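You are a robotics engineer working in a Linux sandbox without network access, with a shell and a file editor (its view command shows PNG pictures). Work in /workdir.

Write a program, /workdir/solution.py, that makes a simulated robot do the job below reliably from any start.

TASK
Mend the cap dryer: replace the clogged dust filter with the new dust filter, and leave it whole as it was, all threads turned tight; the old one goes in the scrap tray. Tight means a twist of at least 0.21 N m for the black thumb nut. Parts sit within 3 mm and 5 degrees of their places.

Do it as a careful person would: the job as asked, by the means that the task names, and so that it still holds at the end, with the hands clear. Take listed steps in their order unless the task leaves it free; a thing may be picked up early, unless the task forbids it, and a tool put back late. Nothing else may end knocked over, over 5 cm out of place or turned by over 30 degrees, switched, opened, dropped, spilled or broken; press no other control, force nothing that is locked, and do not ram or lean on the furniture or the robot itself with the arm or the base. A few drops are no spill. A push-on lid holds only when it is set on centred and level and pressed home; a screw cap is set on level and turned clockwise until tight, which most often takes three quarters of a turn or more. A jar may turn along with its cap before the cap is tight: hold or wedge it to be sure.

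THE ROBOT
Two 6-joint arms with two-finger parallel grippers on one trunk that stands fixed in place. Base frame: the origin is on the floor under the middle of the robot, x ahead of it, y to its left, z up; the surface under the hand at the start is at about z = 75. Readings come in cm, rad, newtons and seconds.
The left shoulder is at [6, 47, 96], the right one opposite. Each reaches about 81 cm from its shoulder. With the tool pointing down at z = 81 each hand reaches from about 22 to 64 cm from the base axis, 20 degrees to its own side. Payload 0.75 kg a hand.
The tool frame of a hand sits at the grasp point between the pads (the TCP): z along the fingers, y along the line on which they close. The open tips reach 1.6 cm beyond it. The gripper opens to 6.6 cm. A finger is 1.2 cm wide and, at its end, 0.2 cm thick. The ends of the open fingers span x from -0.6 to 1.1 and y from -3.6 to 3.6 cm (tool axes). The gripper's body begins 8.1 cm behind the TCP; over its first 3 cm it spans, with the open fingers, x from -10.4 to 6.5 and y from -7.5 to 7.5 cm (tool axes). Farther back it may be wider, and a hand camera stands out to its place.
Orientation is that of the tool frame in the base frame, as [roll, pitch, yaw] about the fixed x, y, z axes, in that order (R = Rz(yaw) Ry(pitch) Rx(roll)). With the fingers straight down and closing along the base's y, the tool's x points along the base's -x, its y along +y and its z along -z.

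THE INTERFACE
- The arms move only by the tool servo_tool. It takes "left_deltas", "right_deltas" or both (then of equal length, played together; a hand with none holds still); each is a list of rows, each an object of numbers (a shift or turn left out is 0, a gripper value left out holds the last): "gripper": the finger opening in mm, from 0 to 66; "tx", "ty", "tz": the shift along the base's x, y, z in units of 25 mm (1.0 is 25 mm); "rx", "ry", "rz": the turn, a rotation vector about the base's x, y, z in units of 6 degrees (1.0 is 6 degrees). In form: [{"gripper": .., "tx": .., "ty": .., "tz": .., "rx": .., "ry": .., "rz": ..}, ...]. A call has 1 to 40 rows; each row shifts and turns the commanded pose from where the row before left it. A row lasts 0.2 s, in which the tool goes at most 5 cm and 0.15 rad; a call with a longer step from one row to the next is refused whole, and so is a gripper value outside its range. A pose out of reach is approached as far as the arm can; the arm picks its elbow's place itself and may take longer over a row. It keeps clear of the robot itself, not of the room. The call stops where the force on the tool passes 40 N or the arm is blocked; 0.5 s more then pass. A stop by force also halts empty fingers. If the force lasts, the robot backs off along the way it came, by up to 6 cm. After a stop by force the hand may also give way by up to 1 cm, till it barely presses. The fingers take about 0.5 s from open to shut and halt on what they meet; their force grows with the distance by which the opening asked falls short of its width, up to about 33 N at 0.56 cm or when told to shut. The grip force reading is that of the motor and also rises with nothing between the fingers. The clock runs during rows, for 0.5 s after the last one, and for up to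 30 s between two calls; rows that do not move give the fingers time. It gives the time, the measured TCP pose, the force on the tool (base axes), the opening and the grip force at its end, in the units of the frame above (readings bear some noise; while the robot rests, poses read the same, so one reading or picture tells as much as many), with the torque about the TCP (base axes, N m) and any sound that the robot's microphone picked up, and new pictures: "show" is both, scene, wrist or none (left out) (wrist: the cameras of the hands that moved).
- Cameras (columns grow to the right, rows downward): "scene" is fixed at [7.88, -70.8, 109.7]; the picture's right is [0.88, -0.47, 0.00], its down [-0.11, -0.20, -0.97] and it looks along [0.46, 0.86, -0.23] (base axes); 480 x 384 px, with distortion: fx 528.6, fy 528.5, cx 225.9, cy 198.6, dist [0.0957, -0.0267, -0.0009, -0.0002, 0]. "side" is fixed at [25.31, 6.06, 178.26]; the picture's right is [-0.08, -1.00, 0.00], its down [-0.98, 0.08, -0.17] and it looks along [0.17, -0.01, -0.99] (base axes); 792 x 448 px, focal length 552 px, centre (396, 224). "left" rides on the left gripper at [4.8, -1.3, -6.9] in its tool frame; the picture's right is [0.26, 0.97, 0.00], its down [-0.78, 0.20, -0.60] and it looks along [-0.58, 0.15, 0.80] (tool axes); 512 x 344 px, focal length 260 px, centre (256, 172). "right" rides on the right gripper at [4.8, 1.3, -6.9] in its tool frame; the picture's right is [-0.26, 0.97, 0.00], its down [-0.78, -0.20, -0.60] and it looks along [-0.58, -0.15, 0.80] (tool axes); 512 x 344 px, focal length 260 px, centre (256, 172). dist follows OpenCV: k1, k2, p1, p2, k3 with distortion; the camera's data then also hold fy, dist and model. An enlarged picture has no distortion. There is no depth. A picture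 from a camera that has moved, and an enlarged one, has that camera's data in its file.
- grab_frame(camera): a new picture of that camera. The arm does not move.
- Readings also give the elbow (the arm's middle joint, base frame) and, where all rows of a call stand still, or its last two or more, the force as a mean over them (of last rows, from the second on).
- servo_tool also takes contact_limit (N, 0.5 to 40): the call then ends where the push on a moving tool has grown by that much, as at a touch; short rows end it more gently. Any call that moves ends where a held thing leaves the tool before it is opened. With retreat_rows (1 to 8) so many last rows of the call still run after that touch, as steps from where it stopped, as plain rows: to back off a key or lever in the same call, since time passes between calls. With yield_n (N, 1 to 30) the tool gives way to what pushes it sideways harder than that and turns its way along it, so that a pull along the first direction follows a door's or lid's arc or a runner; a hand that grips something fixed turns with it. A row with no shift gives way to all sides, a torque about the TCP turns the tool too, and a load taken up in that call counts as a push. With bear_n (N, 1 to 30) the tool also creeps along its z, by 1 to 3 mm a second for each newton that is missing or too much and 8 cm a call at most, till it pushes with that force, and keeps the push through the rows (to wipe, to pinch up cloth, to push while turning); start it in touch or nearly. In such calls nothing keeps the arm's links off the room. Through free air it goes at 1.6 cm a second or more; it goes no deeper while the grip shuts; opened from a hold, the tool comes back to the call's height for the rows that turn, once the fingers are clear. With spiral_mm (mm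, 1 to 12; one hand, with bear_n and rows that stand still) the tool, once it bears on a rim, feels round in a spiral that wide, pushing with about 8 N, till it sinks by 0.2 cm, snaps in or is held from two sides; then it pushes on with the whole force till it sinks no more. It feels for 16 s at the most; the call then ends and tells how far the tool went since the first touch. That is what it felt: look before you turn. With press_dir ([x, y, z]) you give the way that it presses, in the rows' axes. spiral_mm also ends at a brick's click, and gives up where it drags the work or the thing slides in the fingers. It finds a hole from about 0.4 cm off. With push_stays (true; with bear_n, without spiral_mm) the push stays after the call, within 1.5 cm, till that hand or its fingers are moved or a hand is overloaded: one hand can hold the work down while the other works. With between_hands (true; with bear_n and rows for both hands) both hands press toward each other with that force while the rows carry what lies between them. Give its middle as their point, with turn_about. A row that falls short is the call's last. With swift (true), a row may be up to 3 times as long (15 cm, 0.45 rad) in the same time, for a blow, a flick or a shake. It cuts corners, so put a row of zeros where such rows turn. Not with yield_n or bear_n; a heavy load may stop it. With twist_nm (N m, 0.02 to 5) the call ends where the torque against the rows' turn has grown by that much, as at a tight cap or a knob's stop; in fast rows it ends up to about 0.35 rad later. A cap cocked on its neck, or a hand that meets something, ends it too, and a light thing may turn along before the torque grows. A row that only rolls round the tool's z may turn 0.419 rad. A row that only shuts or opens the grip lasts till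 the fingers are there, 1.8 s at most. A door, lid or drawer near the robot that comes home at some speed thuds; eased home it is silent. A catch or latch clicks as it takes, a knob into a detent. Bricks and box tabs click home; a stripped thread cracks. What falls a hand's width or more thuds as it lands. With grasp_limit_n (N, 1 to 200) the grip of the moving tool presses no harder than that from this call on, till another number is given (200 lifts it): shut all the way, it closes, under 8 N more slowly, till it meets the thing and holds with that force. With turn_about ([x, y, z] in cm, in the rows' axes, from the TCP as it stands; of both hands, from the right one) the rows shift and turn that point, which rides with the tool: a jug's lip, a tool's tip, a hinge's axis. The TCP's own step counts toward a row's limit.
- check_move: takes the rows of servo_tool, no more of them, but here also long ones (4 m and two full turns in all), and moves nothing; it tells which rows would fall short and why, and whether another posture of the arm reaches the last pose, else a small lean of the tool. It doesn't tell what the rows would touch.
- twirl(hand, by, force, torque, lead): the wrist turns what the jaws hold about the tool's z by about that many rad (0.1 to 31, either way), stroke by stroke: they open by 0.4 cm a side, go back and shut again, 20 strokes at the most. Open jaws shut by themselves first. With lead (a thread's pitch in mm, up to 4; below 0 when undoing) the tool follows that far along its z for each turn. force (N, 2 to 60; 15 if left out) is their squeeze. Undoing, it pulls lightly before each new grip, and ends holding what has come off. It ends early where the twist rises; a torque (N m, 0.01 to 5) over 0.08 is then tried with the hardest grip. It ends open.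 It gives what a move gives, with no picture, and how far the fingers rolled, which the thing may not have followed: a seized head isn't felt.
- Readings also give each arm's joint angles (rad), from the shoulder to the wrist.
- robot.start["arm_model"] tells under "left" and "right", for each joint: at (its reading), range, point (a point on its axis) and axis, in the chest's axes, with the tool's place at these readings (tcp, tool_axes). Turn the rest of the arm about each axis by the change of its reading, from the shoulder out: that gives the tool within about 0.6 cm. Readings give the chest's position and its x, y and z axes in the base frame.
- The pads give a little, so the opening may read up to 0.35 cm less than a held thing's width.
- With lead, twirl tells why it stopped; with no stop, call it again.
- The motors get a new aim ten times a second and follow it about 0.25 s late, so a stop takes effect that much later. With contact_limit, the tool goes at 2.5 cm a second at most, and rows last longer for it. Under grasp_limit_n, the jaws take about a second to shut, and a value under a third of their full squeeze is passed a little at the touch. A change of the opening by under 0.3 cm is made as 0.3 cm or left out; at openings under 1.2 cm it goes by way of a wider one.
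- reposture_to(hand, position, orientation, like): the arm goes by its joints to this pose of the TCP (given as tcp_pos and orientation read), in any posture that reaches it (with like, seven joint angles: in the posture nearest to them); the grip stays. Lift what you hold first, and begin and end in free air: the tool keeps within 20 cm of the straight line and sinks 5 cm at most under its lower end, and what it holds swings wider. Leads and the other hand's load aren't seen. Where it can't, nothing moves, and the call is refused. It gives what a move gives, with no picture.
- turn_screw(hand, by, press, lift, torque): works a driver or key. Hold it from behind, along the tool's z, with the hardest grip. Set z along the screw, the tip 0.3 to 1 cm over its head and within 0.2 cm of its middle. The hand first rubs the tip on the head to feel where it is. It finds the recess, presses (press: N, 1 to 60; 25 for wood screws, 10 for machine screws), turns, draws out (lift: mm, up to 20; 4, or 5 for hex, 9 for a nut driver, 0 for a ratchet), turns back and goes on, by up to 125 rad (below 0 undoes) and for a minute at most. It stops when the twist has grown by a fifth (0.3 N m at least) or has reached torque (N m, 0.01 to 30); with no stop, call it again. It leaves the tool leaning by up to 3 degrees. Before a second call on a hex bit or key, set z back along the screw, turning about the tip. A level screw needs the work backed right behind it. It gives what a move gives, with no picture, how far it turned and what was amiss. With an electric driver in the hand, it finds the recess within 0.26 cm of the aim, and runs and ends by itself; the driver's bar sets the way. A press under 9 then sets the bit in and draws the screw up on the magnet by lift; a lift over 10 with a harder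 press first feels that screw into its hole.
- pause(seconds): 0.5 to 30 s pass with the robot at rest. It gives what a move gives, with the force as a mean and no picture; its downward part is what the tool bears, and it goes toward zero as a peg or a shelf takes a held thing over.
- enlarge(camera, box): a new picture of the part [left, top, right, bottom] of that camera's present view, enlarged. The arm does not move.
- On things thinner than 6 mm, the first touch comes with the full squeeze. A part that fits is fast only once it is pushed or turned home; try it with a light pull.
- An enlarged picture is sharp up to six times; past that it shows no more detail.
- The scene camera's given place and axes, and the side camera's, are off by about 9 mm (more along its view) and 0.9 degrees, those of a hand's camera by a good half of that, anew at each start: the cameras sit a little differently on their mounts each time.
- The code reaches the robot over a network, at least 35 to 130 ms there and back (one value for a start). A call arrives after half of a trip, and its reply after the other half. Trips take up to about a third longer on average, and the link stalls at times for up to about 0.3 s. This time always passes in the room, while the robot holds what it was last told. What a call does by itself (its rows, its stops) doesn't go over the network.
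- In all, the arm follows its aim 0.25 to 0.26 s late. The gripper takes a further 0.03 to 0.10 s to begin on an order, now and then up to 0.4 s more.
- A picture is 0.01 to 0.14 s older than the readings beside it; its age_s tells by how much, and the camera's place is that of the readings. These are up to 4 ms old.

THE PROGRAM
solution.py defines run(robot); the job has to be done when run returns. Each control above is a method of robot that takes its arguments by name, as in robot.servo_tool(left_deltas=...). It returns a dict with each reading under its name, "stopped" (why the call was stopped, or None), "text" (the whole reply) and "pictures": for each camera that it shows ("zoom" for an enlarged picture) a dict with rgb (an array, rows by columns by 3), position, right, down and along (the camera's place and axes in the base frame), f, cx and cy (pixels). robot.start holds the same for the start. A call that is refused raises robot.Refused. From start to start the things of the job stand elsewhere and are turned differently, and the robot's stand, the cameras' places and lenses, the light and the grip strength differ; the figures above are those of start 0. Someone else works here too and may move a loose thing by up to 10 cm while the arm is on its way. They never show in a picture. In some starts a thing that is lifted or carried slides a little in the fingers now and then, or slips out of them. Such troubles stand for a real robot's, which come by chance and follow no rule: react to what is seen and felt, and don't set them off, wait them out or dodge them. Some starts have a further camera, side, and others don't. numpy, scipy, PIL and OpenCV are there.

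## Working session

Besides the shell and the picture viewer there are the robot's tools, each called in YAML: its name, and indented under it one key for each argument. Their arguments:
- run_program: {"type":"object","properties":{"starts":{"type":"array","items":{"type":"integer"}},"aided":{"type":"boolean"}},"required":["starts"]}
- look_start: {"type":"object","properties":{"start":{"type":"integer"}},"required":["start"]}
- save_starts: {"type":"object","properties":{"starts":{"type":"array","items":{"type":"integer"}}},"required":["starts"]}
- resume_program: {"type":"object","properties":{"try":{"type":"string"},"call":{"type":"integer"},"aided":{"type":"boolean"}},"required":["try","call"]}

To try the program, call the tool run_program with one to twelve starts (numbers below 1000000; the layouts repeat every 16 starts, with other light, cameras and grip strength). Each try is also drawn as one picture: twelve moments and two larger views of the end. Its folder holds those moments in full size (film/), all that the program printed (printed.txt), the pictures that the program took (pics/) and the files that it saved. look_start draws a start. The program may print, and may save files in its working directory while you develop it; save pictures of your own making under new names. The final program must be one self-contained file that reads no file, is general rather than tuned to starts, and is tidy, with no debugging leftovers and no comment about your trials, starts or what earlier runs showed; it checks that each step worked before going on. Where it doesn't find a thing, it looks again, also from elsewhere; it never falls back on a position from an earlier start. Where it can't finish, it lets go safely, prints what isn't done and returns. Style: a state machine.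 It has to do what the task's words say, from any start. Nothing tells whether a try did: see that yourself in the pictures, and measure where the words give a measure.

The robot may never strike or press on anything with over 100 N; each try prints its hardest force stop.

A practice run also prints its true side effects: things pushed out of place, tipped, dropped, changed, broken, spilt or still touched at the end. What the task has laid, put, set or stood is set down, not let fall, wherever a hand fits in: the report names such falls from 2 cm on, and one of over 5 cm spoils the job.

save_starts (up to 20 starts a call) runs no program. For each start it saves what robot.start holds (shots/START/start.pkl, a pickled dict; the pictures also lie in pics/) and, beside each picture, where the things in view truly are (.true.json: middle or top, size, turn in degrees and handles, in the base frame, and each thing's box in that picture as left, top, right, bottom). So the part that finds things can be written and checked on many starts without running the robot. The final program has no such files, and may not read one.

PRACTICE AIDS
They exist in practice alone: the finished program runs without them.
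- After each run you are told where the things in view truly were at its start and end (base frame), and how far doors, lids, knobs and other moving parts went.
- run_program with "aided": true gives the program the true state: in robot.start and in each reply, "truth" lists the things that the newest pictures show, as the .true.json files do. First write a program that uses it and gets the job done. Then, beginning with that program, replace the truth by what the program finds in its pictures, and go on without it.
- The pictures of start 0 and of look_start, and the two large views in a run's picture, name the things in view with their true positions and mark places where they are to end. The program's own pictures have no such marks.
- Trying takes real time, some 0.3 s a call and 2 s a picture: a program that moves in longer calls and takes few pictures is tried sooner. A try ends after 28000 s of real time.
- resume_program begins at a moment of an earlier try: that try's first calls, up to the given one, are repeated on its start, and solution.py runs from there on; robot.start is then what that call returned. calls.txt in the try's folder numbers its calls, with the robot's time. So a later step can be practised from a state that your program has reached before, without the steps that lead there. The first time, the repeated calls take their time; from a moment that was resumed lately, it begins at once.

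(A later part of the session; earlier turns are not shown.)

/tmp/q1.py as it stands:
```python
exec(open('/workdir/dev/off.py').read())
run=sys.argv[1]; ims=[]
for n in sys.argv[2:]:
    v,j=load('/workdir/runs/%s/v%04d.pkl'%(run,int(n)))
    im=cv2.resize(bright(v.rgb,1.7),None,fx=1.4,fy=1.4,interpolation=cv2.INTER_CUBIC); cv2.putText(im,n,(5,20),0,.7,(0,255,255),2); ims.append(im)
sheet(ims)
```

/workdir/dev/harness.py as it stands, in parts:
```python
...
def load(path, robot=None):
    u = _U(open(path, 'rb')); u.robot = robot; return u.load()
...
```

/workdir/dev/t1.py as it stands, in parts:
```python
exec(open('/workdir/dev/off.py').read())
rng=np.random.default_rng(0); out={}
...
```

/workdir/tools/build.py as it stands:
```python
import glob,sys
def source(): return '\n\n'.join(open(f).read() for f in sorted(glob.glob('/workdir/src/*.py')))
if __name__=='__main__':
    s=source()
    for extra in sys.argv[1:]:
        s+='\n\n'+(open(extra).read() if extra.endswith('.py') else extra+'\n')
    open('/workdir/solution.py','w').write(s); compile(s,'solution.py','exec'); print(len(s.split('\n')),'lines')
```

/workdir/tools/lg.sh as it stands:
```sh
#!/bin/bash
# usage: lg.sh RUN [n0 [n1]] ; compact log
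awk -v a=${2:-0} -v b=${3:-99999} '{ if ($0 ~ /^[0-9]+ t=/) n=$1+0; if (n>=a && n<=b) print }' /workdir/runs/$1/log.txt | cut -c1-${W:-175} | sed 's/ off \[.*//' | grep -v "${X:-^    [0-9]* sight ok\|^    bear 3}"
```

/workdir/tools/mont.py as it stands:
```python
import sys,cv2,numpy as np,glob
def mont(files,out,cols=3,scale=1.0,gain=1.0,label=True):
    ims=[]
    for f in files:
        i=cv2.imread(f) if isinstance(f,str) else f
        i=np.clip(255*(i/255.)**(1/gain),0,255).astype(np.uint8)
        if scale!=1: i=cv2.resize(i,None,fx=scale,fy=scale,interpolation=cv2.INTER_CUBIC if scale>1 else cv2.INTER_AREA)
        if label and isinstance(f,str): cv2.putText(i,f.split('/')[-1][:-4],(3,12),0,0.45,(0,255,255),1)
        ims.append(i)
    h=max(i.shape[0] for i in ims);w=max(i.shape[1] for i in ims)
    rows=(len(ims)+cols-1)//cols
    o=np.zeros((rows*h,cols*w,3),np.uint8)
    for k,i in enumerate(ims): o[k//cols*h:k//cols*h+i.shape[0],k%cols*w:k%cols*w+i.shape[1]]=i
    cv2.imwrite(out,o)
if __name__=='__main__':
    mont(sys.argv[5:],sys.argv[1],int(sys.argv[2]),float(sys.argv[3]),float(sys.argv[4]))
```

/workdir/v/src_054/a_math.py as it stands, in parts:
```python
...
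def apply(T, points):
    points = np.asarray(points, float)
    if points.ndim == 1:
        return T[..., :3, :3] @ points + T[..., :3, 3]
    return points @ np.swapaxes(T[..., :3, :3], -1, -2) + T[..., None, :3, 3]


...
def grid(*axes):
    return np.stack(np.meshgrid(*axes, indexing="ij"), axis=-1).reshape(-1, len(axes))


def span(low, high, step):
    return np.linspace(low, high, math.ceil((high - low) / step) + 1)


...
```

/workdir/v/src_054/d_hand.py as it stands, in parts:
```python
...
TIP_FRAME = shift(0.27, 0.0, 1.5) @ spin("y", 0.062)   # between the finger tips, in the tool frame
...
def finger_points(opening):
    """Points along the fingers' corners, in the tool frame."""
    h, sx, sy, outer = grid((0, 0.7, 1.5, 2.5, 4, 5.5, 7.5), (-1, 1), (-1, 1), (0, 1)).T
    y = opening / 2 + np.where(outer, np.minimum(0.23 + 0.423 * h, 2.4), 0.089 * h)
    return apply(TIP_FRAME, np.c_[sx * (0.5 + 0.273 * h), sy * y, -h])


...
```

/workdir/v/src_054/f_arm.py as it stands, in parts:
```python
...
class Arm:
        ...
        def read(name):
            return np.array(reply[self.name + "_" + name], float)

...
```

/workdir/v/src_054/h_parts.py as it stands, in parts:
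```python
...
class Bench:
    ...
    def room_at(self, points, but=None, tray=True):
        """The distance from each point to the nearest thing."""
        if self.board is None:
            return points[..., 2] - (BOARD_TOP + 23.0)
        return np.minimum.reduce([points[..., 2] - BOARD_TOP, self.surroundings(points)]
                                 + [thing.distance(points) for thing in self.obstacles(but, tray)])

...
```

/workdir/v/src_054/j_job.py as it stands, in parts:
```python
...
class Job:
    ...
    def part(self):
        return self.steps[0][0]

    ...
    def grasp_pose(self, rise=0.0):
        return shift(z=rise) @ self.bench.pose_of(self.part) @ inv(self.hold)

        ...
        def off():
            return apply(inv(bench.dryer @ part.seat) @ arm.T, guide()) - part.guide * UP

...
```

```bash
cd /workdir; cp v/solution_054_pure.py solution.py; X="bear 3" W=200 tools/lg.sh 055_start252 850 930; sed -n 872,897p runs/055_start252/rows.txt | cut -c1-260
```

```text
869 t=1456 real=1118 CHOOSE second thumb nut 
869 t=1456 real=1118 CHOOSE first thumb nut 
869 t=1456 real=1118 LOOK_ROUND first thumb nut 
869 t=1456 real=1118 PLAN first thumb nut 
869 t=1456 real=1119 APPROACH first thumb nut left -> DRYER lean 10
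    874 find_loose 0.95/56 [ 0.9  -0.5   0.14] [ 0.2 -0.5 -0. ] at [31.65 23.61 75.94] tilt 0.5 0.2s
    877 find_loose 0.96/71 [-0.11  0.04  0.1 ] [ 0.2 -0.6 -0. ] at [31.54 23.65 75.9 ] tilt 0.7 0.2s
877 t=1465 real=1124 GRASP first thumb nut 
    ! call 880 stopped in row 3 (left hand): the force on the tool passed its limit at 40 N (the readings are from after the stop); the commanded pose is now the measured one []
880 t=1468 real=1127 RECOVER first thumb nut !!!!!! stopped in row 3 (left hand): the force on the tool passed its limit at 40 N (the readings are from after the stop); the commanded pose is now the m
882 t=1471 real=1129 SEARCH first thumb nut 
    886 sight ok 0.83/116 tool rel [-0.07  0.09 -0.06] [0.7 0.3 0.5] dryer [36.41 13.77 75.87] 55.4
    886 find_loose 0.89/102 [ 0.97 -0.12  0.05] [ 0.  -0.4 -1.2] at [48.12 36.18 75.85] tilt 0.4 0.2s
    886 find_loose 0.98/44 [ 0.01  0.12 -0.05] [ 0.   0.3 -0. ] at [31.55 23.77 75.75] tilt 0.3 0.1s
886 t=1475 real=1137 CHOOSE first thumb nut 
886 t=1475 real=1137 LOOK_ROUND first thumb nut 
886 t=1475 real=1137 PLAN first thumb nut 
886 t=1475 real=1137 APPROACH first thumb nut left -> DRYER lean 20
    889 find_loose 1.00/58 [-0.09 -0.09 -0.  ] [ 0.3 -0.  -0. ] at [31.46 23.69 75.8 ] tilt 0.3 0.2s
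    892 find_loose 0.99/67 [-0.04 -0.01 -0.01] [ 0.6 -0.1  0. ] at [31.42 23.68 75.79] tilt 0.6 0.2s
892 t=1485 real=1142 GRASP first thumb nut 
895 t=1488 real=1143 RECOVER first thumb nut !!!!!! something is under the left hand
897 t=1491 real=1145 SEARCH first thumb nut 
    902 sight ok 0.83/110 tool rel [-0.04 -0.1   0.05] [0.1 0.2 0. ] dryer [36.43 13.76 75.87] 55.7
    902 find_loose 0.89/85 [-0.1   0.03 -0.06] [-0.1 -0.   0.3] at [48.02 36.22 75.74] tilt 0.1 0.2s
    902 find_loose 1.00/44 [ 0.11  0.04 -0.07] [-0.   0.4 -0. ] at [31.53 23.72 75.73] tilt 0.4 0.1s
902 t=1495 real=1153 CHOOSE first thumb nut 
902 t=1495 real=1153 LOOK_ROUND first thumb nut 
902 t=1495 real=1153 PLAN first thumb nut 
902 t=1495 real=1153 APPROACH first thumb nut left -> DRYER lean 5
    907 find_loose 0.95/63 [-0.   -0.5   0.08] [-0.3 -0.5 -0. ] at [31.53 23.22 75.88] tilt 0.6 0.2s
    910 find_loose 0.97/73 [-0.   -0.    0.07] [-0.4 -0.6  0. ] at [31.53 23.22 75.87] tilt 0.7 0.2s
910 t=1511 real=1160 GRASP first thumb nut 
    914 find_loose 0.93/80 [-0.05 -0.03  0.09] [-0.5 -0.2  0. ] at [31.47 23.19 75.89] tilt 0.5 0.2s
915 t=1516 real=1162 LIFT first thumb nut 
    919 inspect_hold 0.95/60 [ 0.03 -0.04 -0.  ] [ 0.1 -0.3  0. ] at [31.61 23.1  78.49] tilt 0.7 0.1s
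919 t=1519 real=1165 CARRY first thumb nut 
919 t=1519 real=1165 PEEK first thumb nut 
    927 inspect_hold 0.89/56 [0.01 0.   0.01] [ 0.1 -0.6 -0. ] at [31.79  7.18 85.19] tilt 0.6 0.1s
    927 sight ok 0.76/143 tool rel [ 0.42  0.07 -0.16] [ 0.2 -0.8  0.2] dryer [36.39 13.8  75.91] 55.7
927 t=1532 real=1173 SEAT first thumb nut 
    933 inspect_hold 0.89/56 [ 0.01 -0.   -0.01] [ 0.  -0.2 -0. ] at [31.67  6.98 83.47] tilt 0.3 0.1s
    933 sight ok 0.85/130 tool rel [0.04 0.02 0.03] [-0.2  0.1  0. ] dryer [36.35 13.82 75.91] 55.8
    steer [-0.05  0.23 -0.39] [-0.2 -0.  -0.1] -> [-0.01  0.   -0.27] [-0.5 -0.5 -0.2] 5
    pressed [ 0.03 -0.13 -0.91] [-0.4 -0.2 -0.1] part in dryer [-8.19  0.11  6.56] F [-0.3 -0.2  7.1] 4.3s
    942 inspect_hold 0.89/56 [ 0.01  0.   -0.  ] [ 0.3 -1.8 -0. ] at [31.67  7.11 82.47] tilt 1.5 0.1s
    942 sight ok 0.91/122 tool rel [ 0.01 -0.07  0.01] [-0.   0.   0.2] dryer [36.31 13.85 75.91] 55.7
    bear 4.0 4 t: 1563.8
    pressed [-0.04  0.15 -0.15] [ 0.2  0.1 -2.3] part in dryer [-8.07  0.16  6.42] F [-1.8 -5.3  5. ] 17.3s
    945 inspect_hold 0.87/55 [-0.01 -0.    0.11] [-0.1 -0.5 -0. ] at [31.63  7.27 82.44] tilt 1.9 0.1s
    945 sight ok 0.90/128 tool rel [-0.09 -0.14  0.02] [-0.   0.   0.2] dryer [36.26 13.99 75.91] 55.6
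1070 1835.0 l 19 [  3.43  -7.62  -0.84  -2.94   4.97 119.93] 66.0  | [35.54, 10.05, 98.81] F [-7.6, 7.3, -1.8] M [0.09, 0.0, -0.04] w 6.56 q [0.777, 0.443, 0.0, 1.215, 0.286, 1.546, 1.606] 
1071 1835.8 l 1 [-0.04  0.1   1.04 -2.34 -1.79 -0.13] 66.0  | [35.69, 9.96, 98.99] F [10.4, -10.8, 2.2] M [0.23, 0.07, -0.03] w 6.56 q [0.775, 0.426, 0.0, 1.236, 0.288, 1.511, 1.593] 
1072 1836.5 l 1 [0. 0. 0. 0. 0. 0.]   | [35.68, 9.97, 98.98] F [10.5, -9.9, 2.4] M [0.25, 0.08, -0.05] w 6.56 q [0.775, 0.426, 0.0, 1.237, 0.288, 1.51, 1.593] 
1074 1840.7 l 1 [-0.05  0.    2.26  0.04 -0.22 -0.1 ] 36.1  | [35.66, 10.01, 100.88] F [0.6, -1.8, -4.7] M [-0.16, -0.26, 0.1] w 3.65 q [0.775, 0.419, 0.0, 1.185, 0.288, 1.567, 1.606] 
1075 1848.1 l 34 [  11.63   26.35   -0.21   -4.15  -28.65 -147.31] 36.1  | [47.16, 36.25, 101.53] F [-4.8, 0.2, -4.1] M [-0.14, -0.19, 0.03] w 3.65 q [0.244, 0.279, 0.0, 1.349, 0.023, 1.585, -1.534] 
1076 1849.7 l 5 [  0.2   -0.02 -13.33  -0.52  -0.56   0.53] 36.1  | [47.45, 36.38, 89.13] F [0.9, 0.1, 3.1] M [0.12, 0.17, -0.03] w 3.65 q [0.241, 0.37, 0.0, 1.639, 0.024, 1.169, -1.543] 
1077 1850.5 l 1 [0. 0. 0. 0. 0. 0.]   | [47.46, 36.38, 89.02] F [1.2, -0.3, 3.8] M [0.15, 0.25, -0.04] w 3.65 q [0.241, 0.37, 0.0, 1.642, 0.024, 1.166, -1.543] 
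1079 1853.4 l 3 [-0.19  0.43 -2.92  0.34 -0.59  0.56]   | [47.24, 36.57, 86.23] F [1.4, -1.0, 4.4] M [-0.03, 0.28, 0.07] w 3.65 q [0.237, 0.401, 0.0, 1.695, 0.024, 1.075, -1.539] 
1080 1854.1 l 1 [0. 0. 0. 0. 0. 0.]   | [47.24, 36.58, 86.2] F [0.6, -1.2, 4.4] M [-0.04, 0.28, 0.03] w 3.65 q [0.237, 0.401, 0.0, 1.696, 0.024, 1.073, -1.539] 
1082 1856.0 l 1 [-0.    0.06 -0.52  0.06 -0.08 -0.29]   | [47.2, 36.74, 85.77] F [2.1, -0.2, 4.2] M [-0.03, 0.28, 0.06] w 3.65 q [0.234, 0.405, 0.0, 1.707, 0.023, 1.058, -1.543] 
1083 1857.4 l 4 [-0.07 -0.06 -1.99  0.09  0.24  0.08]   | [47.09, 36.78, 83.74] F [0.5, 0.0, 3.8] M [0.02, 0.23, 0.0] w 3.65 q [0.234, 0.438, 0.0, 1.731, 0.023, 1.0, -1.543] 
1084 1858.1 l 1 [0. 0. 0. 0. 0. 0.]   | [47.07, 36.79, 83.71] F [2.1, -0.1, 3.5] M [0.0, 0.25, 0.03] w 3.65 q [0.234, 0.438, 0.0, 1.733, 0.023, 0.998, -1.543] 
1086 1862.3 l 1 [ 0.06 -0.09 -0.03  0.16  0.46 -0.11]   | [46.92, 36.83, 83.44] F [-9.3, 1.9, 2.0] M [-0.12, -0.3, 0.03] w 3.63 q [0.234, 0.447, 0.0, 1.73, 0.023, 1.005, -1.541] 
1087 1863.1 l 1 [ 0.56 -0.19  0.9  -0.47 -1.52 -0.06]   | [47.31, 36.74, 83.78] F [-1.7, 0.7, -1.6] M [-0.05, -0.05, -0.01] w 3.65 q [0.234, 0.447, 0.0, 1.716, 0.023, 1.012, -1.546] 
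1088 1863.9 l 1 [-0.11 -0.03 -0.04  0.03 -0.18  0.13]   | [47.35, 36.73, 83.79] F [5.6, -1.1, -1.0] M [0.09, 0.27, -0.02] w 3.65 q [0.234, 0.447, 0.0, 1.716, 0.023, 1.011, -1.546] 
1089 1865.2 l 1 [0. 0. 0. 0. 0. 0.] 0.0 {'grasp_limit_n': 40.0} | [47.44, 36.7, 83.78] F [6.7, -1.4, 0.1] M [0.07, 0.28, 0.02] w 2.02 q [0.234, 0.447, 0.0, 1.716, 0.023, 1.007, -1.546] 
1090 1866.2 l 2 [ 0.3  -0.03  1.18 -0.27 -0.61  0.04]   | [47.4, 36.73, 84.22] F [2.0, 0.0, -5.9] M [-0.15, -0.07, 0.0] w 2.02 q [0.234, 0.44, 0.0, 1.71, 0.023, 1.023, -1.543] 
1091 1867.8 l 5 [-0.01 -0.03  2.07 -0.14 -0.21 -0.27]   | [47.48, 36.65, 86.2] F [1.2, -0.4, -6.9] M [-0.13, -0.23, 0.05] w 2.02 q [0.236, 0.408, 0.0, 1.686, 0.023, 1.077, -1.541] 
1092 1868.5 l 1 [0. 0. 0. 0. 0. 0.]   | [47.49, 36.64, 86.23] F [1.7, -0.1, -6.7] M [-0.12, -0.24, 0.07] w 2.02 q [0.236, 0.408, 0.0, 1.686, 0.023, 1.077, -1.541] 
1094 1872.2 l 10 [-0.28 -0.04 19.26 -0.2  -0.3  -1.03]   | [47.87, 36.41, 105.85] F [-1.0, 1.1, -4.5] M [0.07, -0.22, 0.02] w 2.02 q [0.237, 0.264, 0.0, 1.227, 0.021, 1.665, -1.541] 
1095 1875.4 l 13 [-19.83 -14.05  -0.96  -0.25   0.77 -63.49]   | [28.06, 22.32, 105.5] F [7.9, -7.4, 2.6] M [0.21, 0.18, 0.02] w 2.02 q [0.822, -0.075, 0.0, 1.676, 0.033, 1.571, -2.068] 
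1096 1876.1 l 1 [0. 0. 0. 0. 0. 0.]   | [28.06, 22.32, 105.49] F [6.8, -6.2, 2.5] M [0.22, 0.18, 0.01] w 2.02 q [0.822, -0.075, 0.0, 1.676, 0.033, 1.569, -2.07] 
1098 1880.3 l 12 [ 8.25 -7.65 -1.92  1.51  0.55  0.03]   | [35.94, 14.78, 103.71] F [-7.7, 9.1, -4.5] M [-0.26, -0.14, 0.02] w 2.02 q [0.81, 0.312, 0.0, 1.227, 0.026, 1.646, -2.087] 
1099 1881.3 l 2 [-0.12  0.11  1.73 -1.4  -1.68  0.3 ]   | [36.15, 14.79, 104.6] F [1.2, -0.8, -3.7] M [-0.16, -0.11, 0.0] w 2.02 q [0.81, 0.312, 0.0, 1.196, 0.021, 1.669, -2.082] 
1100 1882.1 l 1 [-0.25  0.06 -0.54  0.1   0.3  -0.03]   | [36.08, 14.83, 104.23] F [10.1, -11.3, 3.2] M [0.26, 0.13, -0.01] w 2.02 q [0.808, 0.305, 0.0, 1.22, 0.021, 1.648, -2.082] 
1101 1883.7 l 5 [ 0.1  -0.07 -2.84  0.6   0.52  0.13]   | [36.01, 14.85, 101.89] F [7.2, -6.3, 1.8] M [0.2, 0.19, -0.01] w 2.02 q [0.81, 0.304, 0.0, 1.3, 0.021, 1.571, -2.08] 
```

```bash
cd /workdir; X="bear 3" W=200 tools/lg.sh 055_start262 1340 1440; ls runs/055_start252/v08[6-9]*.pkl
```

```text
1340 t=2102 real=1673 APPROACH dome cage left -> DRYER lean 25
    1344 find_loose 0.84/337 [0.47 0.34 0.1 ] [-0.3 -0.7 -0.8] at [30.95 -7.95 75.9 ] tilt 0.8 0.8s
    1347 find_loose 0.88/343 [-0.04 -0.    0.1 ] [-0.3 -0.7 -0. ] at [30.91 -7.95 75.9 ] tilt 0.7 0.7s
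1347 t=2115 real=1680 GRASP dome cage 
    1352 find_loose 0.90/447 [-0.02  0.01  0.13] [-0.3 -0.7 -0. ] at [30.88 -7.95 75.93] tilt 0.7 0.6s
1354 t=2122 real=1684 LIFT dome cage 
    1359 inspect_hold 0.83/378 [ 0.08  0.05 -0.01] [-0.2 -0.1 -0.3] at [30.95 -8.09 78.65] tilt 1.0 0.6s
1359 t=2126 real=1688 CARRY dome cage 
1359 t=2126 real=1688 PEEK dome cage 
    1363 inspect_hold 0.86/394 [0.   0.   0.01] [-0.  0. -0.] at [40.83  0.34 95.89] tilt 1.1 0.7s
    1363 sight ok 0.64/104 tool rel [-0.17 -0.33 -0.08] [-0.   0.6  2.3] dryer [48.52  8.07 75.96] 82.2
1363 t=2133 real=1694 SEAT dome cage 
    1370 inspect_hold 0.27/116 [ 1.39 -0.38  0.22] [ -2.9 -12.5  -6.7] at [50.17  8.02 91.99] tilt 13.1 0.7s
    1370 inspect_hold 0.61/238 [ 1.78 -0.17  0.42] [  0.3 -17.   -5.3] at [51.56  8.13 92.27] tilt 25.8 0.5s
    1370 sight FAILED 0.13/11 tool rel [0. 0. 0.] [0. 0. 0.] dryer [48.52  8.07 75.96] 82.2
1370 t=2144 real=1707 RECOVER dome cage !!!!!! the dryer isn't where it was
1370 t=2144 real=1707 BACK_OFF dome cage 
    1373 inspect_hold 0.77/289 [ 0.11 -0.03  0.15] [-0.4 -0.9 -0.1] at [51.53  8.31 93.49] tilt 26.2 0.7s
1373 t=2148 real=1712 CARRY dome cage 
1373 t=2148 real=1712 CARRY dome cage 
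1383 t=2171 real=1725 SET_DOWN dome cage 
    1385 inspect_hold 0.77/289 [0.01 0.01 0.01] [-0.2 -0.2 -0.1] at [32.5  17.65 78.23] tilt 0.1 0.7s
    pressed [ 0.14 -0.2  -0.48] [-0.5 -0.4  0.1] part in dryer [ 7.18 17.04 -0.04] F [ 0.8 -0.9  6.2] 4.3s
1388 t=2178 real=1731 RELEASE dome cage 
    1393 find_loose 0.84/288 [ 0.1  -0.1   0.01] [-1.  -0.9  0.1] at [32.71 17.39 75.81] tilt 1.3 0.8s
1393 t=2183 real=1734 CHOOSE dome cage 
1393 t=2183 real=1734 LOOK_ROUND dome cage 
    1397 sight ok 0.85/105 tool rel [0.15 0.13 0.05] [ 0.4 -0.5 -1.4] dryer [48.45  8.11 75.97] 82.5
    hood offset [-0.08 -0.02] 0.67/118
    1401 sight ok 0.83/102 tool rel [-0.18 -0.08  0.02] [-0.2  0.4 -0.4] dryer [48.42  8.11 75.97] 82.7
    hood offset [ 0.06 -0.05] 0.80/132
1401 t=2197 real=1741 PLAN dome cage 
1401 t=2197 real=1741 APPROACH dome cage left -> DRYER lean 20
    1405 find_loose 0.78/309 [-0.11  0.04 -0.05] [-0.8 -0.9 -1. ] at [32.6  17.43 75.75] tilt 1.2 1.1s
    1408 find_loose 0.82/326 [-0.01  0.06 -0.01] [-0.7 -1.  -0. ] at [32.59 17.48 75.79] tilt 1.2 0.7s
1408 t=2213 real=1752 GRASP dome cage 
    1413 find_loose 0.83/377 [-0.03  0.04  0.01] [-0.6 -0.9 -0. ] at [32.56 17.52 75.81] tilt 1.1 0.7s
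1414 t=2219 real=1755 LIFT dome cage 
    1418 inspect_hold 0.82/346 [0.02 0.   0.03] [ 0.1 -0.2 -0. ] at [32.37 17.58 78.22] tilt 0.6 0.6s
1418 t=2222 real=1758 CARRY dome cage 
1418 t=2222 real=1758 PEEK dome cage 
    1422 inspect_hold 0.84/353 [-0.01  0.01  0.  ] [-0.2 -0.  -0. ] at [40.57 16.02 97.26] tilt 2.0 0.6s
    1422 sight ok 0.69/148 tool rel [ 0.15 -0.09 -0.01] [0.2 0.2 0.2] dryer [48.37  8.12 75.97] 82.9
1422 t=2235 real=1767 SEAT dome cage 
    1428 inspect_hold 0.81/342 [ 0.    0.   -0.01] [0.1 0.  0. ] at [48.34  8.18 91.73] tilt 0.4 0.6s
    1428 sight ok 0.80/110 tool rel [-0.05  0.04 -0.04] [ 0.1  0.1 -0.1] dryer [48.36  8.13 75.97] 82.9
    steer [-0.01  0.06 -0.51] [0.2 0.2 0.3] -> [-0.01 -0.05 -0.49] [0.  0.2 0. ] 1
    pressed [ 0.05 -0.07 -2.39] [-0.7 -0.7 -0.2] part in dryer [-0.02 -0.06 13.31] F [ 4.5 -6.4  7.5] 6.5s
    1434 inspect_hold 0.84/356 [-0.04  0.01  0.  ] [ 0.1  0.4 -0. ] at [48.38  8.12 89.29] tilt 0.7 0.5s
    1434 sight ok 0.70/92 tool rel [-0.03 -0.    0.01] [-0.   0.  -0.1] dryer [48.37  8.15 75.97] 83.0
1434 t=2253 real=1781 RELEASE dome cage 
    1439 sight ok 0.63/89 tool rel [0.02 0.   0.  ] [-0. -0.  0.] dryer [48.37  8.14 75.98] 83.0
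    1439 <genexpr> 0.80/320 [-0.03 -0.01 -0.08] [-0.3 -0.2 -0.3] at [48.34  8.12 89.29] tilt 0.3 0.6s
1439 t=2259 real=1785 CHOOSE dome cage 
1439 t=2259 real=1785 FINISH  
The new dust filter is in, the dryer is whole with both nuts tight, and the old filter is in the tray.
runs/055_start252/v0865.pkl
runs/055_start252/v0867.pkl
runs/055_start252/v0874.pkl
runs/055_start252/v0877.pkl
runs/055_start252/v0886.pkl
runs/055_start252/v0889.pkl
runs/055_start252/v0892.pkl
```

```bash
cd /workdir; awk '$1>=870 && $1<=916' runs/055_start252/rows.txt | cut -c1-250; python3 /tmp/q1.py 055_start252 877 886 892 910; cat src/d_hand.py
```

```text
870 1458.5 l 3 [-0.11  0.01  8.05  0.02 -0.17 -0.61] 41.0  | [40.55, 21.26, 93.65] F [0.9, -1.3, -4.9] M [-0.22, -0.14, 0.07] w 4.09 q [0.569, 0.293, 0.0, 1.606, 0.166, 1.237, 2.161] 
871 1460.4 l 6 [-10.48   3.67  -0.68  -3.58  -0.86 -28.62] 41.0  | [30.4, 24.77, 93.66] F [6.1, -4.9, -0.8] M [0.21, 0.11, -0.11] w 4.09 q [0.614, -0.003, 0.0, 2.014, 0.227, 1.152, 1.66] 
872 1461.8 l 4 [ -0.21   0.38 -11.68   1.57   1.51   0.84] 41.0  | [29.88, 25.08, 82.89] F [0.9, -0.4, 3.6] M [0.16, 0.19, -0.06] w 4.09 q [0.614, 0.206, 0.0, 2.173, 0.291, 0.812, 1.552] 
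873 1462.5 l 1 [0. 0. 0. 0. 0. 0.]   | [29.9, 25.08, 82.83] F [0.7, -1.3, 4.8] M [0.15, 0.2, -0.13] w 4.09 q [0.614, 0.208, 0.0, 2.175, 0.293, 0.808, 1.552] 
875 1464.3 l 4 [ 1.61 -0.72 -2.77  0.08 -1.37  0.73]   | [31.17, 24.67, 79.72] F [-5.2, 2.4, 2.8] M [0.08, 0.22, -0.09] w 4.09 q [0.611, 0.316, 0.0, 2.147, 0.295, 0.721, 1.546] 
876 1465.0 l 1 [0. 0. 0. 0. 0. 0.]   | [31.19, 24.67, 79.69] F [-5.1, 3.0, 2.9] M [0.12, 0.19, -0.07] w 4.09 q [0.611, 0.318, 0.0, 2.145, 0.295, 0.721, 1.546] 
878 1466.2 l 1 [-0.36  0.08 -0.41 -0.03 -0.07 -0.22]   | [31.36, 24.57, 79.63] F [-0.6, 2.5, 11.0] M [-0.33, -0.11, 0.04] w 4.0 q [0.611, 0.319, 0.0, 2.147, 0.297, 0.709, 1.545] 
879 1467.0 l 1 [-0.22 -0.04 -0.08 -0.15 -0.01 -0.26]   | [31.33, 24.6, 79.56] F [0.8, 0.8, 11.2] M [-0.25, -0.25, -0.03] w 4.05 q [0.611, 0.318, 0.0, 2.15, 0.3, 0.702, 1.538] 
880 1468.4 l 3 [-0.25 -0.02 -1.35  0.17  0.27 -0.16]   | [31.43, 24.57, 79.33] F [-3.9, 1.8, 0.9] M [-0.25, -0.43, 0.04] w 4.07 q [0.609, 0.318, 0.0, 2.164, 0.318, 0.67, 1.499] stopped in row 3 (left hand): the force on the tool passed its limit at 4
881 1469.2 l 1 [0. 0. 0. 0. 0. 0.] 41.0 {'grasp_limit_n': 40.0} | [31.41, 24.57, 79.33] F [-4.1, 2.7, 0.4] M [-0.24, -0.34, 0.09] w 4.07 q [0.609, 0.318, 0.0, 2.164, 0.318, 0.67, 1.504] 
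882 1470.7 l 5 [ 0.25 -0.19  3.05 -0.61 -0.75  0.12]   | [31.47, 24.57, 81.81] F [0.1, -0.4, -6.6] M [-0.15, -0.19, 0.12] w 4.09 q [0.609, 0.251, 0.0, 2.15, 0.286, 0.747, 1.55] 
883 1472.5 l 4 [-0.14  0.04  9.59 -0.15  0.   -0.46] 66.0  | [31.39, 24.43, 91.3] F [0.4, -1.2, -5.7] M [-0.17, -0.12, 0.11] w 6.6 q [0.607, 0.047, 0.0, 2.042, 0.236, 1.051, 1.632] 
884 1473.9 l 4 [  1.37  -0.26  -0.99 -12.6    8.85  14.98] 66.0  | [33.12, 23.91, 91.36] F [-0.4, 0.8, 4.1] M [0.08, 0.09, -0.09] w 6.6 q [0.457, 0.075, 0.0, 2.066, 0.545, 1.011, 1.566] 
885 1474.7 l 1 [0. 0. 0. 0. 0. 0.]   | [33.11, 23.87, 91.35] F [-0.5, 0.1, 3.6] M [0.09, 0.07, -0.11] w 6.6 q [0.457, 0.075, 0.0, 2.066, 0.548, 1.011, 1.564] 
887 1482.4 l 3 [-2.01  0.73 -8.61  4.51 -1.24 -0.51] 41.0  | [31.36, 24.69, 82.92] F [1.3, 0.7, 2.9] M [-0.05, 0.18, -0.05] w 4.09 q [0.499, 0.213, 0.0, 2.213, 0.581, 0.745, 1.468] 
888 1483.2 l 1 [0. 0. 0. 0. 0. 0.]   | [31.34, 24.68, 82.88] F [0.7, 0.2, 3.1] M [0.0, 0.31, -0.03] w 4.09 q [0.501, 0.215, 0.0, 2.213, 0.581, 0.744, 1.47] 
890 1484.7 l 3 [-0.18 -0.13 -2.99  0.55 -0.9  -0.04]   | [31.16, 24.73, 79.85] F [1.7, 0.7, 4.0] M [0.05, 0.21, -0.18] w 4.09 q [0.511, 0.29, 0.0, 2.244, 0.644, 0.635, 1.386] 
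891 1485.4 l 1 [0. 0. 0. 0. 0. 0.]   | [31.16, 24.74, 79.83] F [1.9, 0.5, 3.8] M [0.08, 0.28, -0.16] w 4.09 q [0.511, 0.29, 0.0, 2.244, 0.644, 0.635, 1.386] 
893 1486.5 l 1 [ 0.31 -0.37 -0.3   0.12 -0.21  0.04]   | [30.95, 24.49, 79.29] F [-4.7, 4.3, 2.7] M [-0.04, 0.3, -0.03] w 4.09 q [0.525, 0.307, 0.0, 2.239, 0.637, 0.628, 1.405] 
894 1487.3 l 1 [ 0.38 -0.08  0.76 -0.9  -1.21 -0.16]   | [31.13, 24.4, 79.33] F [1.5, -1.7, -6.2] M [0.05, -0.18, 0.01] w 4.09 q [0.522, 0.307, 0.0, 2.238, 0.651, 0.623, 1.374] 
895 1488.4 l 3 [-0.3   0.33 -2.    0.93  1.47  0.88]   | [31.39, 24.42, 78.61] F [-6.6, 5.8, 17.8] M [-0.4, -0.63, 0.0] w 3.98 q [0.518, 0.332, 0.0, 2.238, 0.679, 0.597, 1.34] 
896 1489.2 l 1 [0. 0. 0. 0. 0. 0.] 41.0 {'grasp_limit_n': 40.0} | [31.38, 24.42, 78.59] F [-5.6, 4.9, 15.4] M [-0.36, -0.7, 0.04] w 4.0 q [0.518, 0.332, 0.0, 2.238, 0.679, 0.597, 1.34] 
897 1490.8 l 5 [ 0.28 -0.24  3.29 -0.62 -1.04 -0.28]   | [31.08, 24.54, 80.6] F [0.0, -0.4, -7.4] M [-0.03, -0.21, 0.18] w 4.09 q [0.52, 0.269, 0.0, 2.232, 0.609, 0.661, 1.445] 
898 1492.6 l 5 [-0.36  0.2  12.78  0.19  0.1  -0.64] 66.0  | [30.98, 24.57, 93.19] F [0.5, -0.2, -6.7] M [-0.17, -0.18, 0.14] w 6.6 q [0.522, -0.026, 0.0, 2.093, 0.417, 1.045, 1.716] 
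899 1493.6 l 2 [  2.28   0.69  -0.6  -10.5    3.42  -0.61] 66.0  | [33.3, 25.24, 93.22] F [-6.4, 3.1, -0.9] M [0.09, -0.24, 0.1] w 6.6 q [0.37, 0.035, 0.0, 2.079, 0.63, 1.082, 1.436] 
900 1494.3 l 1 [-0.12  0.09 -2.01 -0.41  0.08  0.39] 66.0  | [33.41, 25.17, 91.58] F [0.3, -0.3, 3.8] M [0.05, 0.16, -0.17] w 6.6 q [0.363, 0.07, 0.0, 2.105, 0.668, 1.038, 1.379] 
901 1495.1 l 1 [0. 0. 0. 0. 0. 0.]   | [33.4, 25.17, 91.55] F [0.5, -0.4, 3.3] M [0.12, 0.2, -0.2] w 6.6 q [0.363, 0.07, 0.0, 2.107, 0.67, 1.037, 1.379] 
903 1502.5 l 1 [ 0.16 -0.04  3.   -0.45 -1.47 -0.14] 41.0  | [33.41, 25.26, 93.68] F [0.7, -0.6, -5.6] M [-0.06, -0.22, 0.19] w 4.09 q [0.361, 0.026, 0.0, 2.079, 0.648, 1.089, 1.424] 
904 1506.5 l 17 [ -2.27  -0.75  -0.24  21.23 -34.78 -85.52] 41.0  | [31.17, 24.7, 93.86] F [-2.1, 1.8, -1.2] M [-0.02, 0.12, 0.04] w 4.09 q [0.723, -0.01, 0.0, 2.002, 0.003, 1.121, 0.546] 
905 1507.9 l 4 [ -0.2    0.15 -12.19   1.74   0.21   0.53] 41.0  | [31.21, 24.6, 82.19] F [1.5, -1.6, 3.6] M [0.09, 0.19, 0.06] w 4.09 q [0.737, 0.225, 0.0, 2.155, -0.026, 0.735, 0.586] 
906 1508.7 l 1 [0. 0. 0. 0. 0. 0.]   | [31.2, 24.6, 82.11] F [1.8, -0.4, 4.4] M [0.15, 0.24, 0.11] w 4.09 q [0.738, 0.229, 0.0, 2.155, -0.028, 0.733, 0.586] 
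908 1510.2 l 3 [-0.   -0.38 -2.28 -0.46 -1.4   0.06]   | [31.21, 24.27, 80.03] F [2.0, -0.7, 3.5] M [0.14, 0.21, 0.09] w 4.09 q [0.75, 0.281, 0.0, 2.175, -0.047, 0.642, 0.614] 
909 1510.9 l 1 [0. 0. 0. 0. 0. 0.]   | [31.21, 24.3, 79.94] F [1.4, -1.7, 4.4] M [0.13, 0.23, 0.1] w 4.09 q [0.75, 0.283, 0.0, 2.176, -0.047, 0.639, 0.614] 
911 1512.3 l 2 [ 0.05 -0.09 -0.62 -0.07 -0.32  0.21]   | [31.21, 24.24, 79.37] F [0.6, 0.3, 3.7] M [0.15, 0.22, 0.08] w 4.09 q [0.756, 0.3, 0.0, 2.176, -0.061, 0.621, 0.634] 
912 1513.5 l 3 [ 0.06  0.06 -1.21 -0.16 -0.03  0.26]   | [31.24, 24.16, 78.14] F [1.3, -1.3, 3.9] M [0.15, 0.23, 0.08] w 4.09 q [0.756, 0.335, 0.0, 2.182, -0.061, 0.579, 0.637] 
913 1514.2 l 1 [0. 0. 0. 0. 0. 0.]   | [31.23, 24.16, 78.12] F [1.2, -2.3, 4.2] M [0.14, 0.24, 0.09] w 4.09 q [0.756, 0.335, 0.0, 2.182, -0.061, 0.579, 0.637] 
915 1515.6 l 1 [0. 0. 0. 0. 0. 0.] 0.0 {'grasp_limit_n': 40.0} | [31.23, 24.17, 78.09] F [0.2, 0.0, 5.8] M [0.23, 0.21, 0.03] w 2.55 q [0.756, 0.335, 0.0, 2.182, -0.061, 0.578, 0.637] 
916 1516.5 l 2 [ 0.4  -0.48  1.76 -1.08 -1.1  -0.13]   | [31.22, 24.16, 78.97] F [1.2, -0.5, -7.2] M [-0.15, -0.22, -0.08] w 2.55 q [0.756, 0.309, 0.0, 2.182, -0.056, 0.599, 0.632] 
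# ---------------------------------------------------------------- the gripper

TIP_FRAME = shift(0.27, 0.0, 1.5) @ spin("y", 0.062)   # between the finger tips, in the tool frame
PADS = apply(TIP_FRAME, (0.0, 0.0, -0.4))              # where the pads bear


def pointing_down(heading, lean):
    """The tool with its camera towards heading, leaning that way."""
    return spin("z", heading) @ spin("x", math.pi) @ spin("y", -np.asarray(lean))


def finger_edges(opening):
    """Samples of the three straight edges of each finger that stand against the background."""
    rows, y = [], opening / 2
    for s in (-1, 1):
        inner, outer = np.array([-0.273, s * 0.089, -1]), np.array([0.273, s * 0.423, -1])
        near, far = np.array([0.497, s * (y + 0.222), 0]), np.array([-0.497, s * y, 0])
        rows += [line_samples((-0.42, s * y, 0), (0.42, s * y, 0), (0, -0.3 * s, 1), 0.1),
                 line_samples(far + 0.15 * inner, far + 3.3 * inner, (-1, -0.3 * s, 0), 0.15),
                 line_samples(near + 0.15 * outer, near + 3.3 * outer, (1, 0.5 * s, 0), 0.15)]
    return carried(TIP_FRAME, stack(rows))


def finger_screen(T, opening):
    """What the fingers hide from their camera."""
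    solids, y = [], opening / 2
    for s in (-1, 1):
        solids.append(Convex([(0, 0, 1, 0), (0, 0, -1, 5.2), (1, 0, 0.273, 0.5), (-1, 0, 0.273, 0.5),
                              (0, -s, -0.089, -y), (0, s, 0.423, y + 0.23)]))
        solids.append(Convex([(0, 0, 1, -4.9), (0, 0, -1, 9), (1, 0, 0, 2.6), (-1, 0, 0, 2.4),
                              (1, 0, 1, -3.1), (0, -s, 0, -y - 0.4), (0, s, 0, y + 2.4)]))
    return Placed(solids, T @ TIP_FRAME)


def finger_points(opening):
    """Points along the fingers' corners, in the tool frame."""
    h, sx, sy, outer = grid((0, 0.7, 1.5, 2.5, 4, 5.5, 7.5), (-1, 1), (-1, 1), (0, 1)).T
    y = opening / 2 + np.where(outer, np.minimum(0.23 + 0.423 * h, 2.4), 0.089 * h)
    return apply(TIP_FRAME, np.c_[sx * (0.5 + 0.273 * h), sy * y, -h])


def body_points(side):
    """Points on the gripper's rail, motor and camera, in the tool frame."""
    boxes = [Box(2.5, 7.5, -11.5, -8.1), Box(3.95, 2.4, -14.0, -8.3, x=-6.45),
             Box(2.1, 1.25, -10.0, -6.3, x=4.6, y=-1.45 * side)]
    return np.vstack([box.skin() for box in boxes])


def nominal_mount(side):
    along = unit(np.array([-0.577, side * 0.153, 0.802]))
    right = unit(np.cross(along, UP))
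    return pose((4.77, -side * 1.26, -7.0), np.c_[right, np.cross(along, right), along])


def fit_mount(shots, nominal):
    """The camera's pose in the tool frame, fitted to the fingers in (picture, opening) pairs."""
    views = [(View(picture, nominal), finger_edges(opening)) for picture, opening in shots]
    moves = grid(*[span(-1.44, 1.44, 0.12)] * 3)
    score = -0.02 * (moves ** 2).sum(axis=1)
    for view, rows in views:
        rows, light = rows[::2], np.log(view.tones[..., 0])
        normals = view.normals(rows)[1]
        pixels = view.project(rows[None, :, :3] - moves[:, None])[0]
        contrast = view.sample(pixels + 3 * normals, light) - view.sample(pixels - 3 * normals, light)
        score += np.clip(contrast, -0.3, 0.3).mean(axis=1)
    fit, weight = Fit(shift(*moves[score.argmax()]) @ nominal), inv(spread_of(0.5, 0.5, 0.5, 0.006, 0.006, 0.006))
    for reach in (8, 5, 3, 2, 2):
        measures = []
        for view, rows in views:
            view.T = fit.T
            rows = rows[view.shows(rows[:, :3])]
            pixels, normals = view.normals(rows)
            measures.append((-view.slopes(rows[:, :3], normals, view.eye),
                             *view.nearest_edges(pixels, normals, reach, brighter_outside=True)))
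        fit = fit_step(measures, reach, twist_between(fit.T, nominal), weight, fit.T)
    return fit
```

View /workdir/v/m.png

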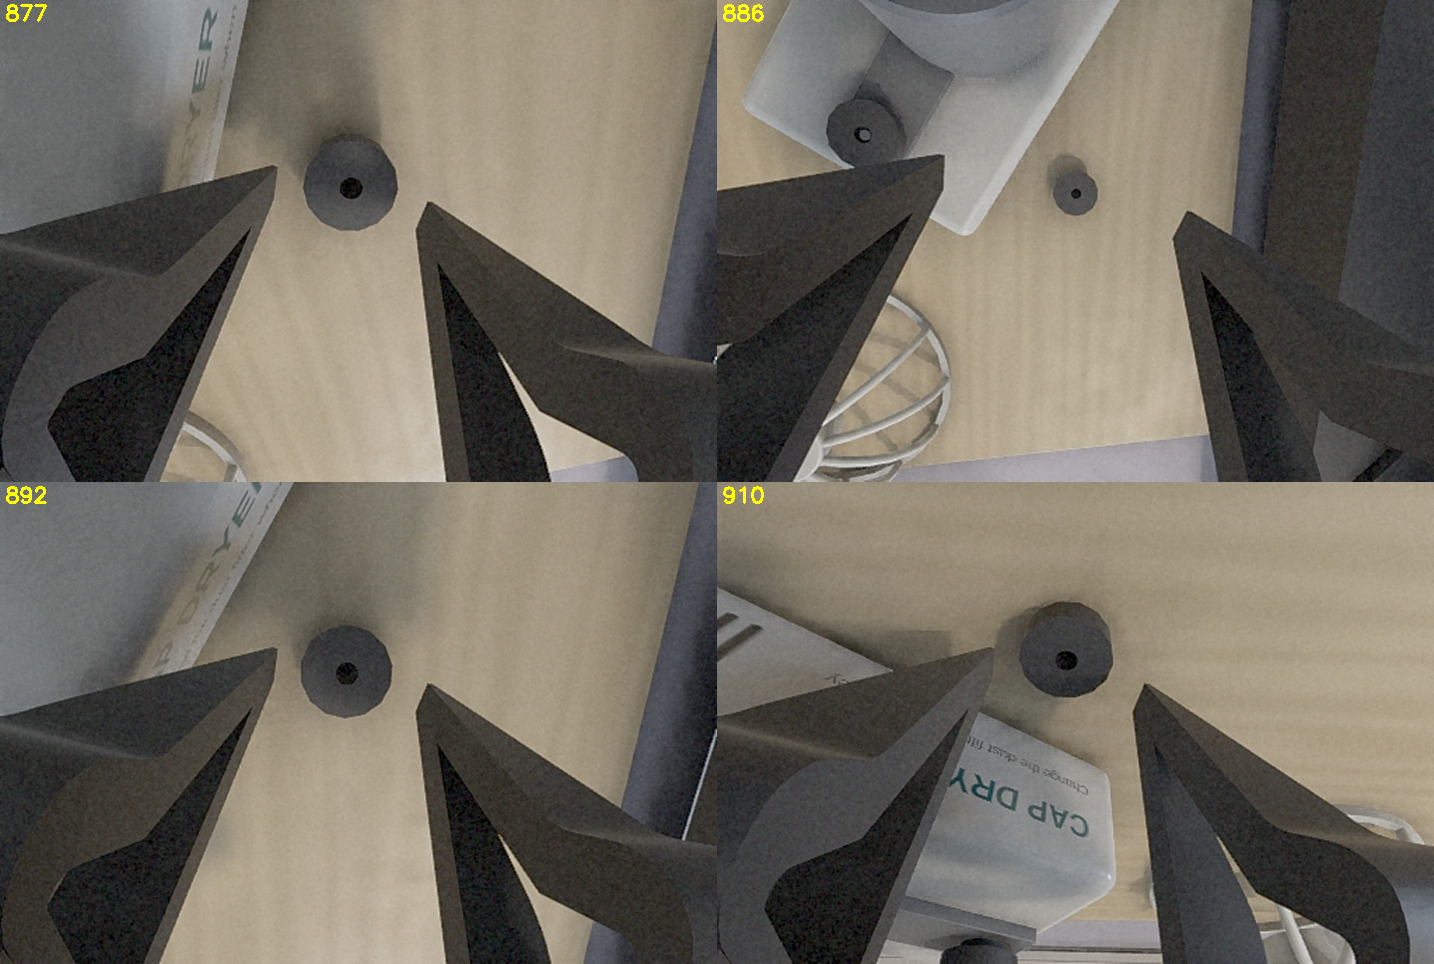

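```bash
cd /workdir; awk '$1>=1360 && $1<=1373' runs/055_start262/rows.txt | cut -c1-220; ls dev tools; cat > /tmp/w/fl.py <<'E'
exec(open('/workdir/dev/off.py').read())
def dense(opening):
    h, sx, sy = grid(span(2.5,7.5,0.25), span(-1,1,0.25), (-1, 1)).T
    y = opening / 2 + np.minimum(0.23 + 0.423 * h, 2.4)
    return apply(TIP_FRAME, np.c_[sx * (0.5 + 0.273 * h), sy * y, -h])
for n in (877,892,910):
    j=load('/workdir/runs/055_start252/s%04d.pkl'%n)
    j=j[0] if isinstance(j,tuple) else j
    for r in (0,1.5):
        T=j.grasp_pose(r)
        print(n,r,'coarse %.2f'%j.bench.room_at(apply(T,finger_points(j.part.gape)),but=j.part).min(),'dense %.2f'%j.bench.room_at(apply(T,dense(j.part.gape)),but=j.part).min())
E
python3 /tmp/w/fl.py
```

```text
1360 2130.1 l 10 [-0.34 -0.04 18.84 -3.55 -1.19 -0.92]   | [30.78, -7.75, 106.5] F [-5.9, 17.7, -8.4] M [-0.17, -0.11, -0.04] w 2.03 q [1.232, 0.635, 0.0, 0.686, -0.267, 1.388, -2.459] 
1361 2132.4 l 7 [ 9.86  8.29 -3.53  6.83  4.82 25.42]   | [40.42, 0.66, 103.1] F [-9.8, 17.1, -7.6] M [-0.23, -0.05, -0.12] w 2.03 q [1.038, 0.696, 0.0, 0.658, -0.314, 1.559, -2.253] 
1362 2133.3 l 1 [0. 0. 0. 0. 0. 0.]   | [40.43, 0.65, 103.11] F [-10.3, 17.2, -6.9] M [-0.27, -0.08, -0.14] w 2.03 q [1.038, 0.698, 0.0, 0.654, -0.314, 1.56, -2.253] 
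1364 2137.8 l 11 [ 7.23  7.94  1.69 -1.78 -1.64 -2.54]   | [46.85, 7.16, 103.96] F [9.4, -16.6, 7.1] M [0.14, 0.2, -0.02] w 2.03 q [0.857, 0.56, 0.0, 0.874, -0.248, 1.391, -2.454] 
1365 2139.2 l 4 [ 1.04  1.37 -0.36  0.87 -0.35  1.46]   | [48.08, 8.66, 103.83] F [9.5, -14.2, 7.6] M [-0.01, 0.27, -0.08] w 2.03 q [0.827, 0.552, 0.0, 0.895, -0.257, 1.377, -2.463] 
1366 2140.0 l 1 [-0.33 -0.43 -1.45  1.21  1.13 -0.14]   | [48.02, 8.64, 103.74] F [-7.1, 5.4, 1.2] M [-0.28, -0.17, -0.13] w 2.03 q [0.831, 0.55, 0.0, 0.902, -0.265, 1.374, -2.459] 
1367 2141.6 l 5 [-0.03  0.1  -0.81 -1.14 -1.17  0.19]   | [48.12, 8.91, 101.71] F [9.9, -13.1, 6.1] M [0.23, 0.01, 0.06] w 2.03 q [0.827, 0.539, 0.0, 0.988, -0.276, 1.304, -2.429] 
1368 2143.3 l 6 [-0.2  -0.46 -3.79  0.67  1.4  -0.14]   | [48.06, 8.87, 99.15] F [0.3, -0.9, 4.7] M [0.16, 0.1, 0.13] w 2.03 q [0.827, 0.541, 0.0, 1.07, -0.278, 1.227, -2.395] 
1369 2144.1 l 1 [0. 0. 0. 0. 0. 0.]   | [48.08, 8.86, 99.09] F [0.4, -1.8, 5.8] M [0.18, 0.11, 0.13] w 2.03 q [0.827, 0.541, 0.0, 1.072, -0.279, 1.225, -2.395] 
1371 2146.9 l 3 [ 0.08  0.07  2.56 -0.67 -0.68 -0.11]   | [47.99, 9.01, 100.15] F [-6.3, 6.1, -5.9] M [-0.19, -0.14, -0.05] w 2.03 q [0.826, 0.543, 0.0, 1.031, -0.272, 1.272, -2.414] 
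1372 2147.7 l 1 [0. 0. 0. 0. 0. 0.]   | [48.0, 9.01, 100.19] F [-6.4, 5.6, -4.8] M [-0.2, -0.15, -0.07] w 2.03 q [0.826, 0.543, 0.0, 1.03, -0.272, 1.274, -2.414] 
dev:
__pycache__
e3.py
err0.py
exp1.py
exp2.py
exp3.py
fing0.py
geo0.py
harness.py
hdr.py
lib0.py
load.py
off.py
parfit.py
plan_test.py
rec.py
ribfit.py
slack.py
slack2.py
slack3.py
strk.py
t1.py
t2.py
t3.py
t4.py
t5.py
t6.py
t7.py
tau.py
tq.py
x_drift.py
x_nut.py

tools:
__pycache__
build.py
joints.py
lg.sh
lint.py
mont.py
plot.py
sub.py
summ.py
trace.py
877 0 coarse -0.14 dense -0.28
877 1.5 coarse 0.24 dense 0.20
892 0 coarse 0.22 dense 0.04
892 1.5 coarse 0.74 dense 0.49
910 0 coarse 0.64 dense 0.61
910 1.5 coarse 1.16 dense 1.12
```

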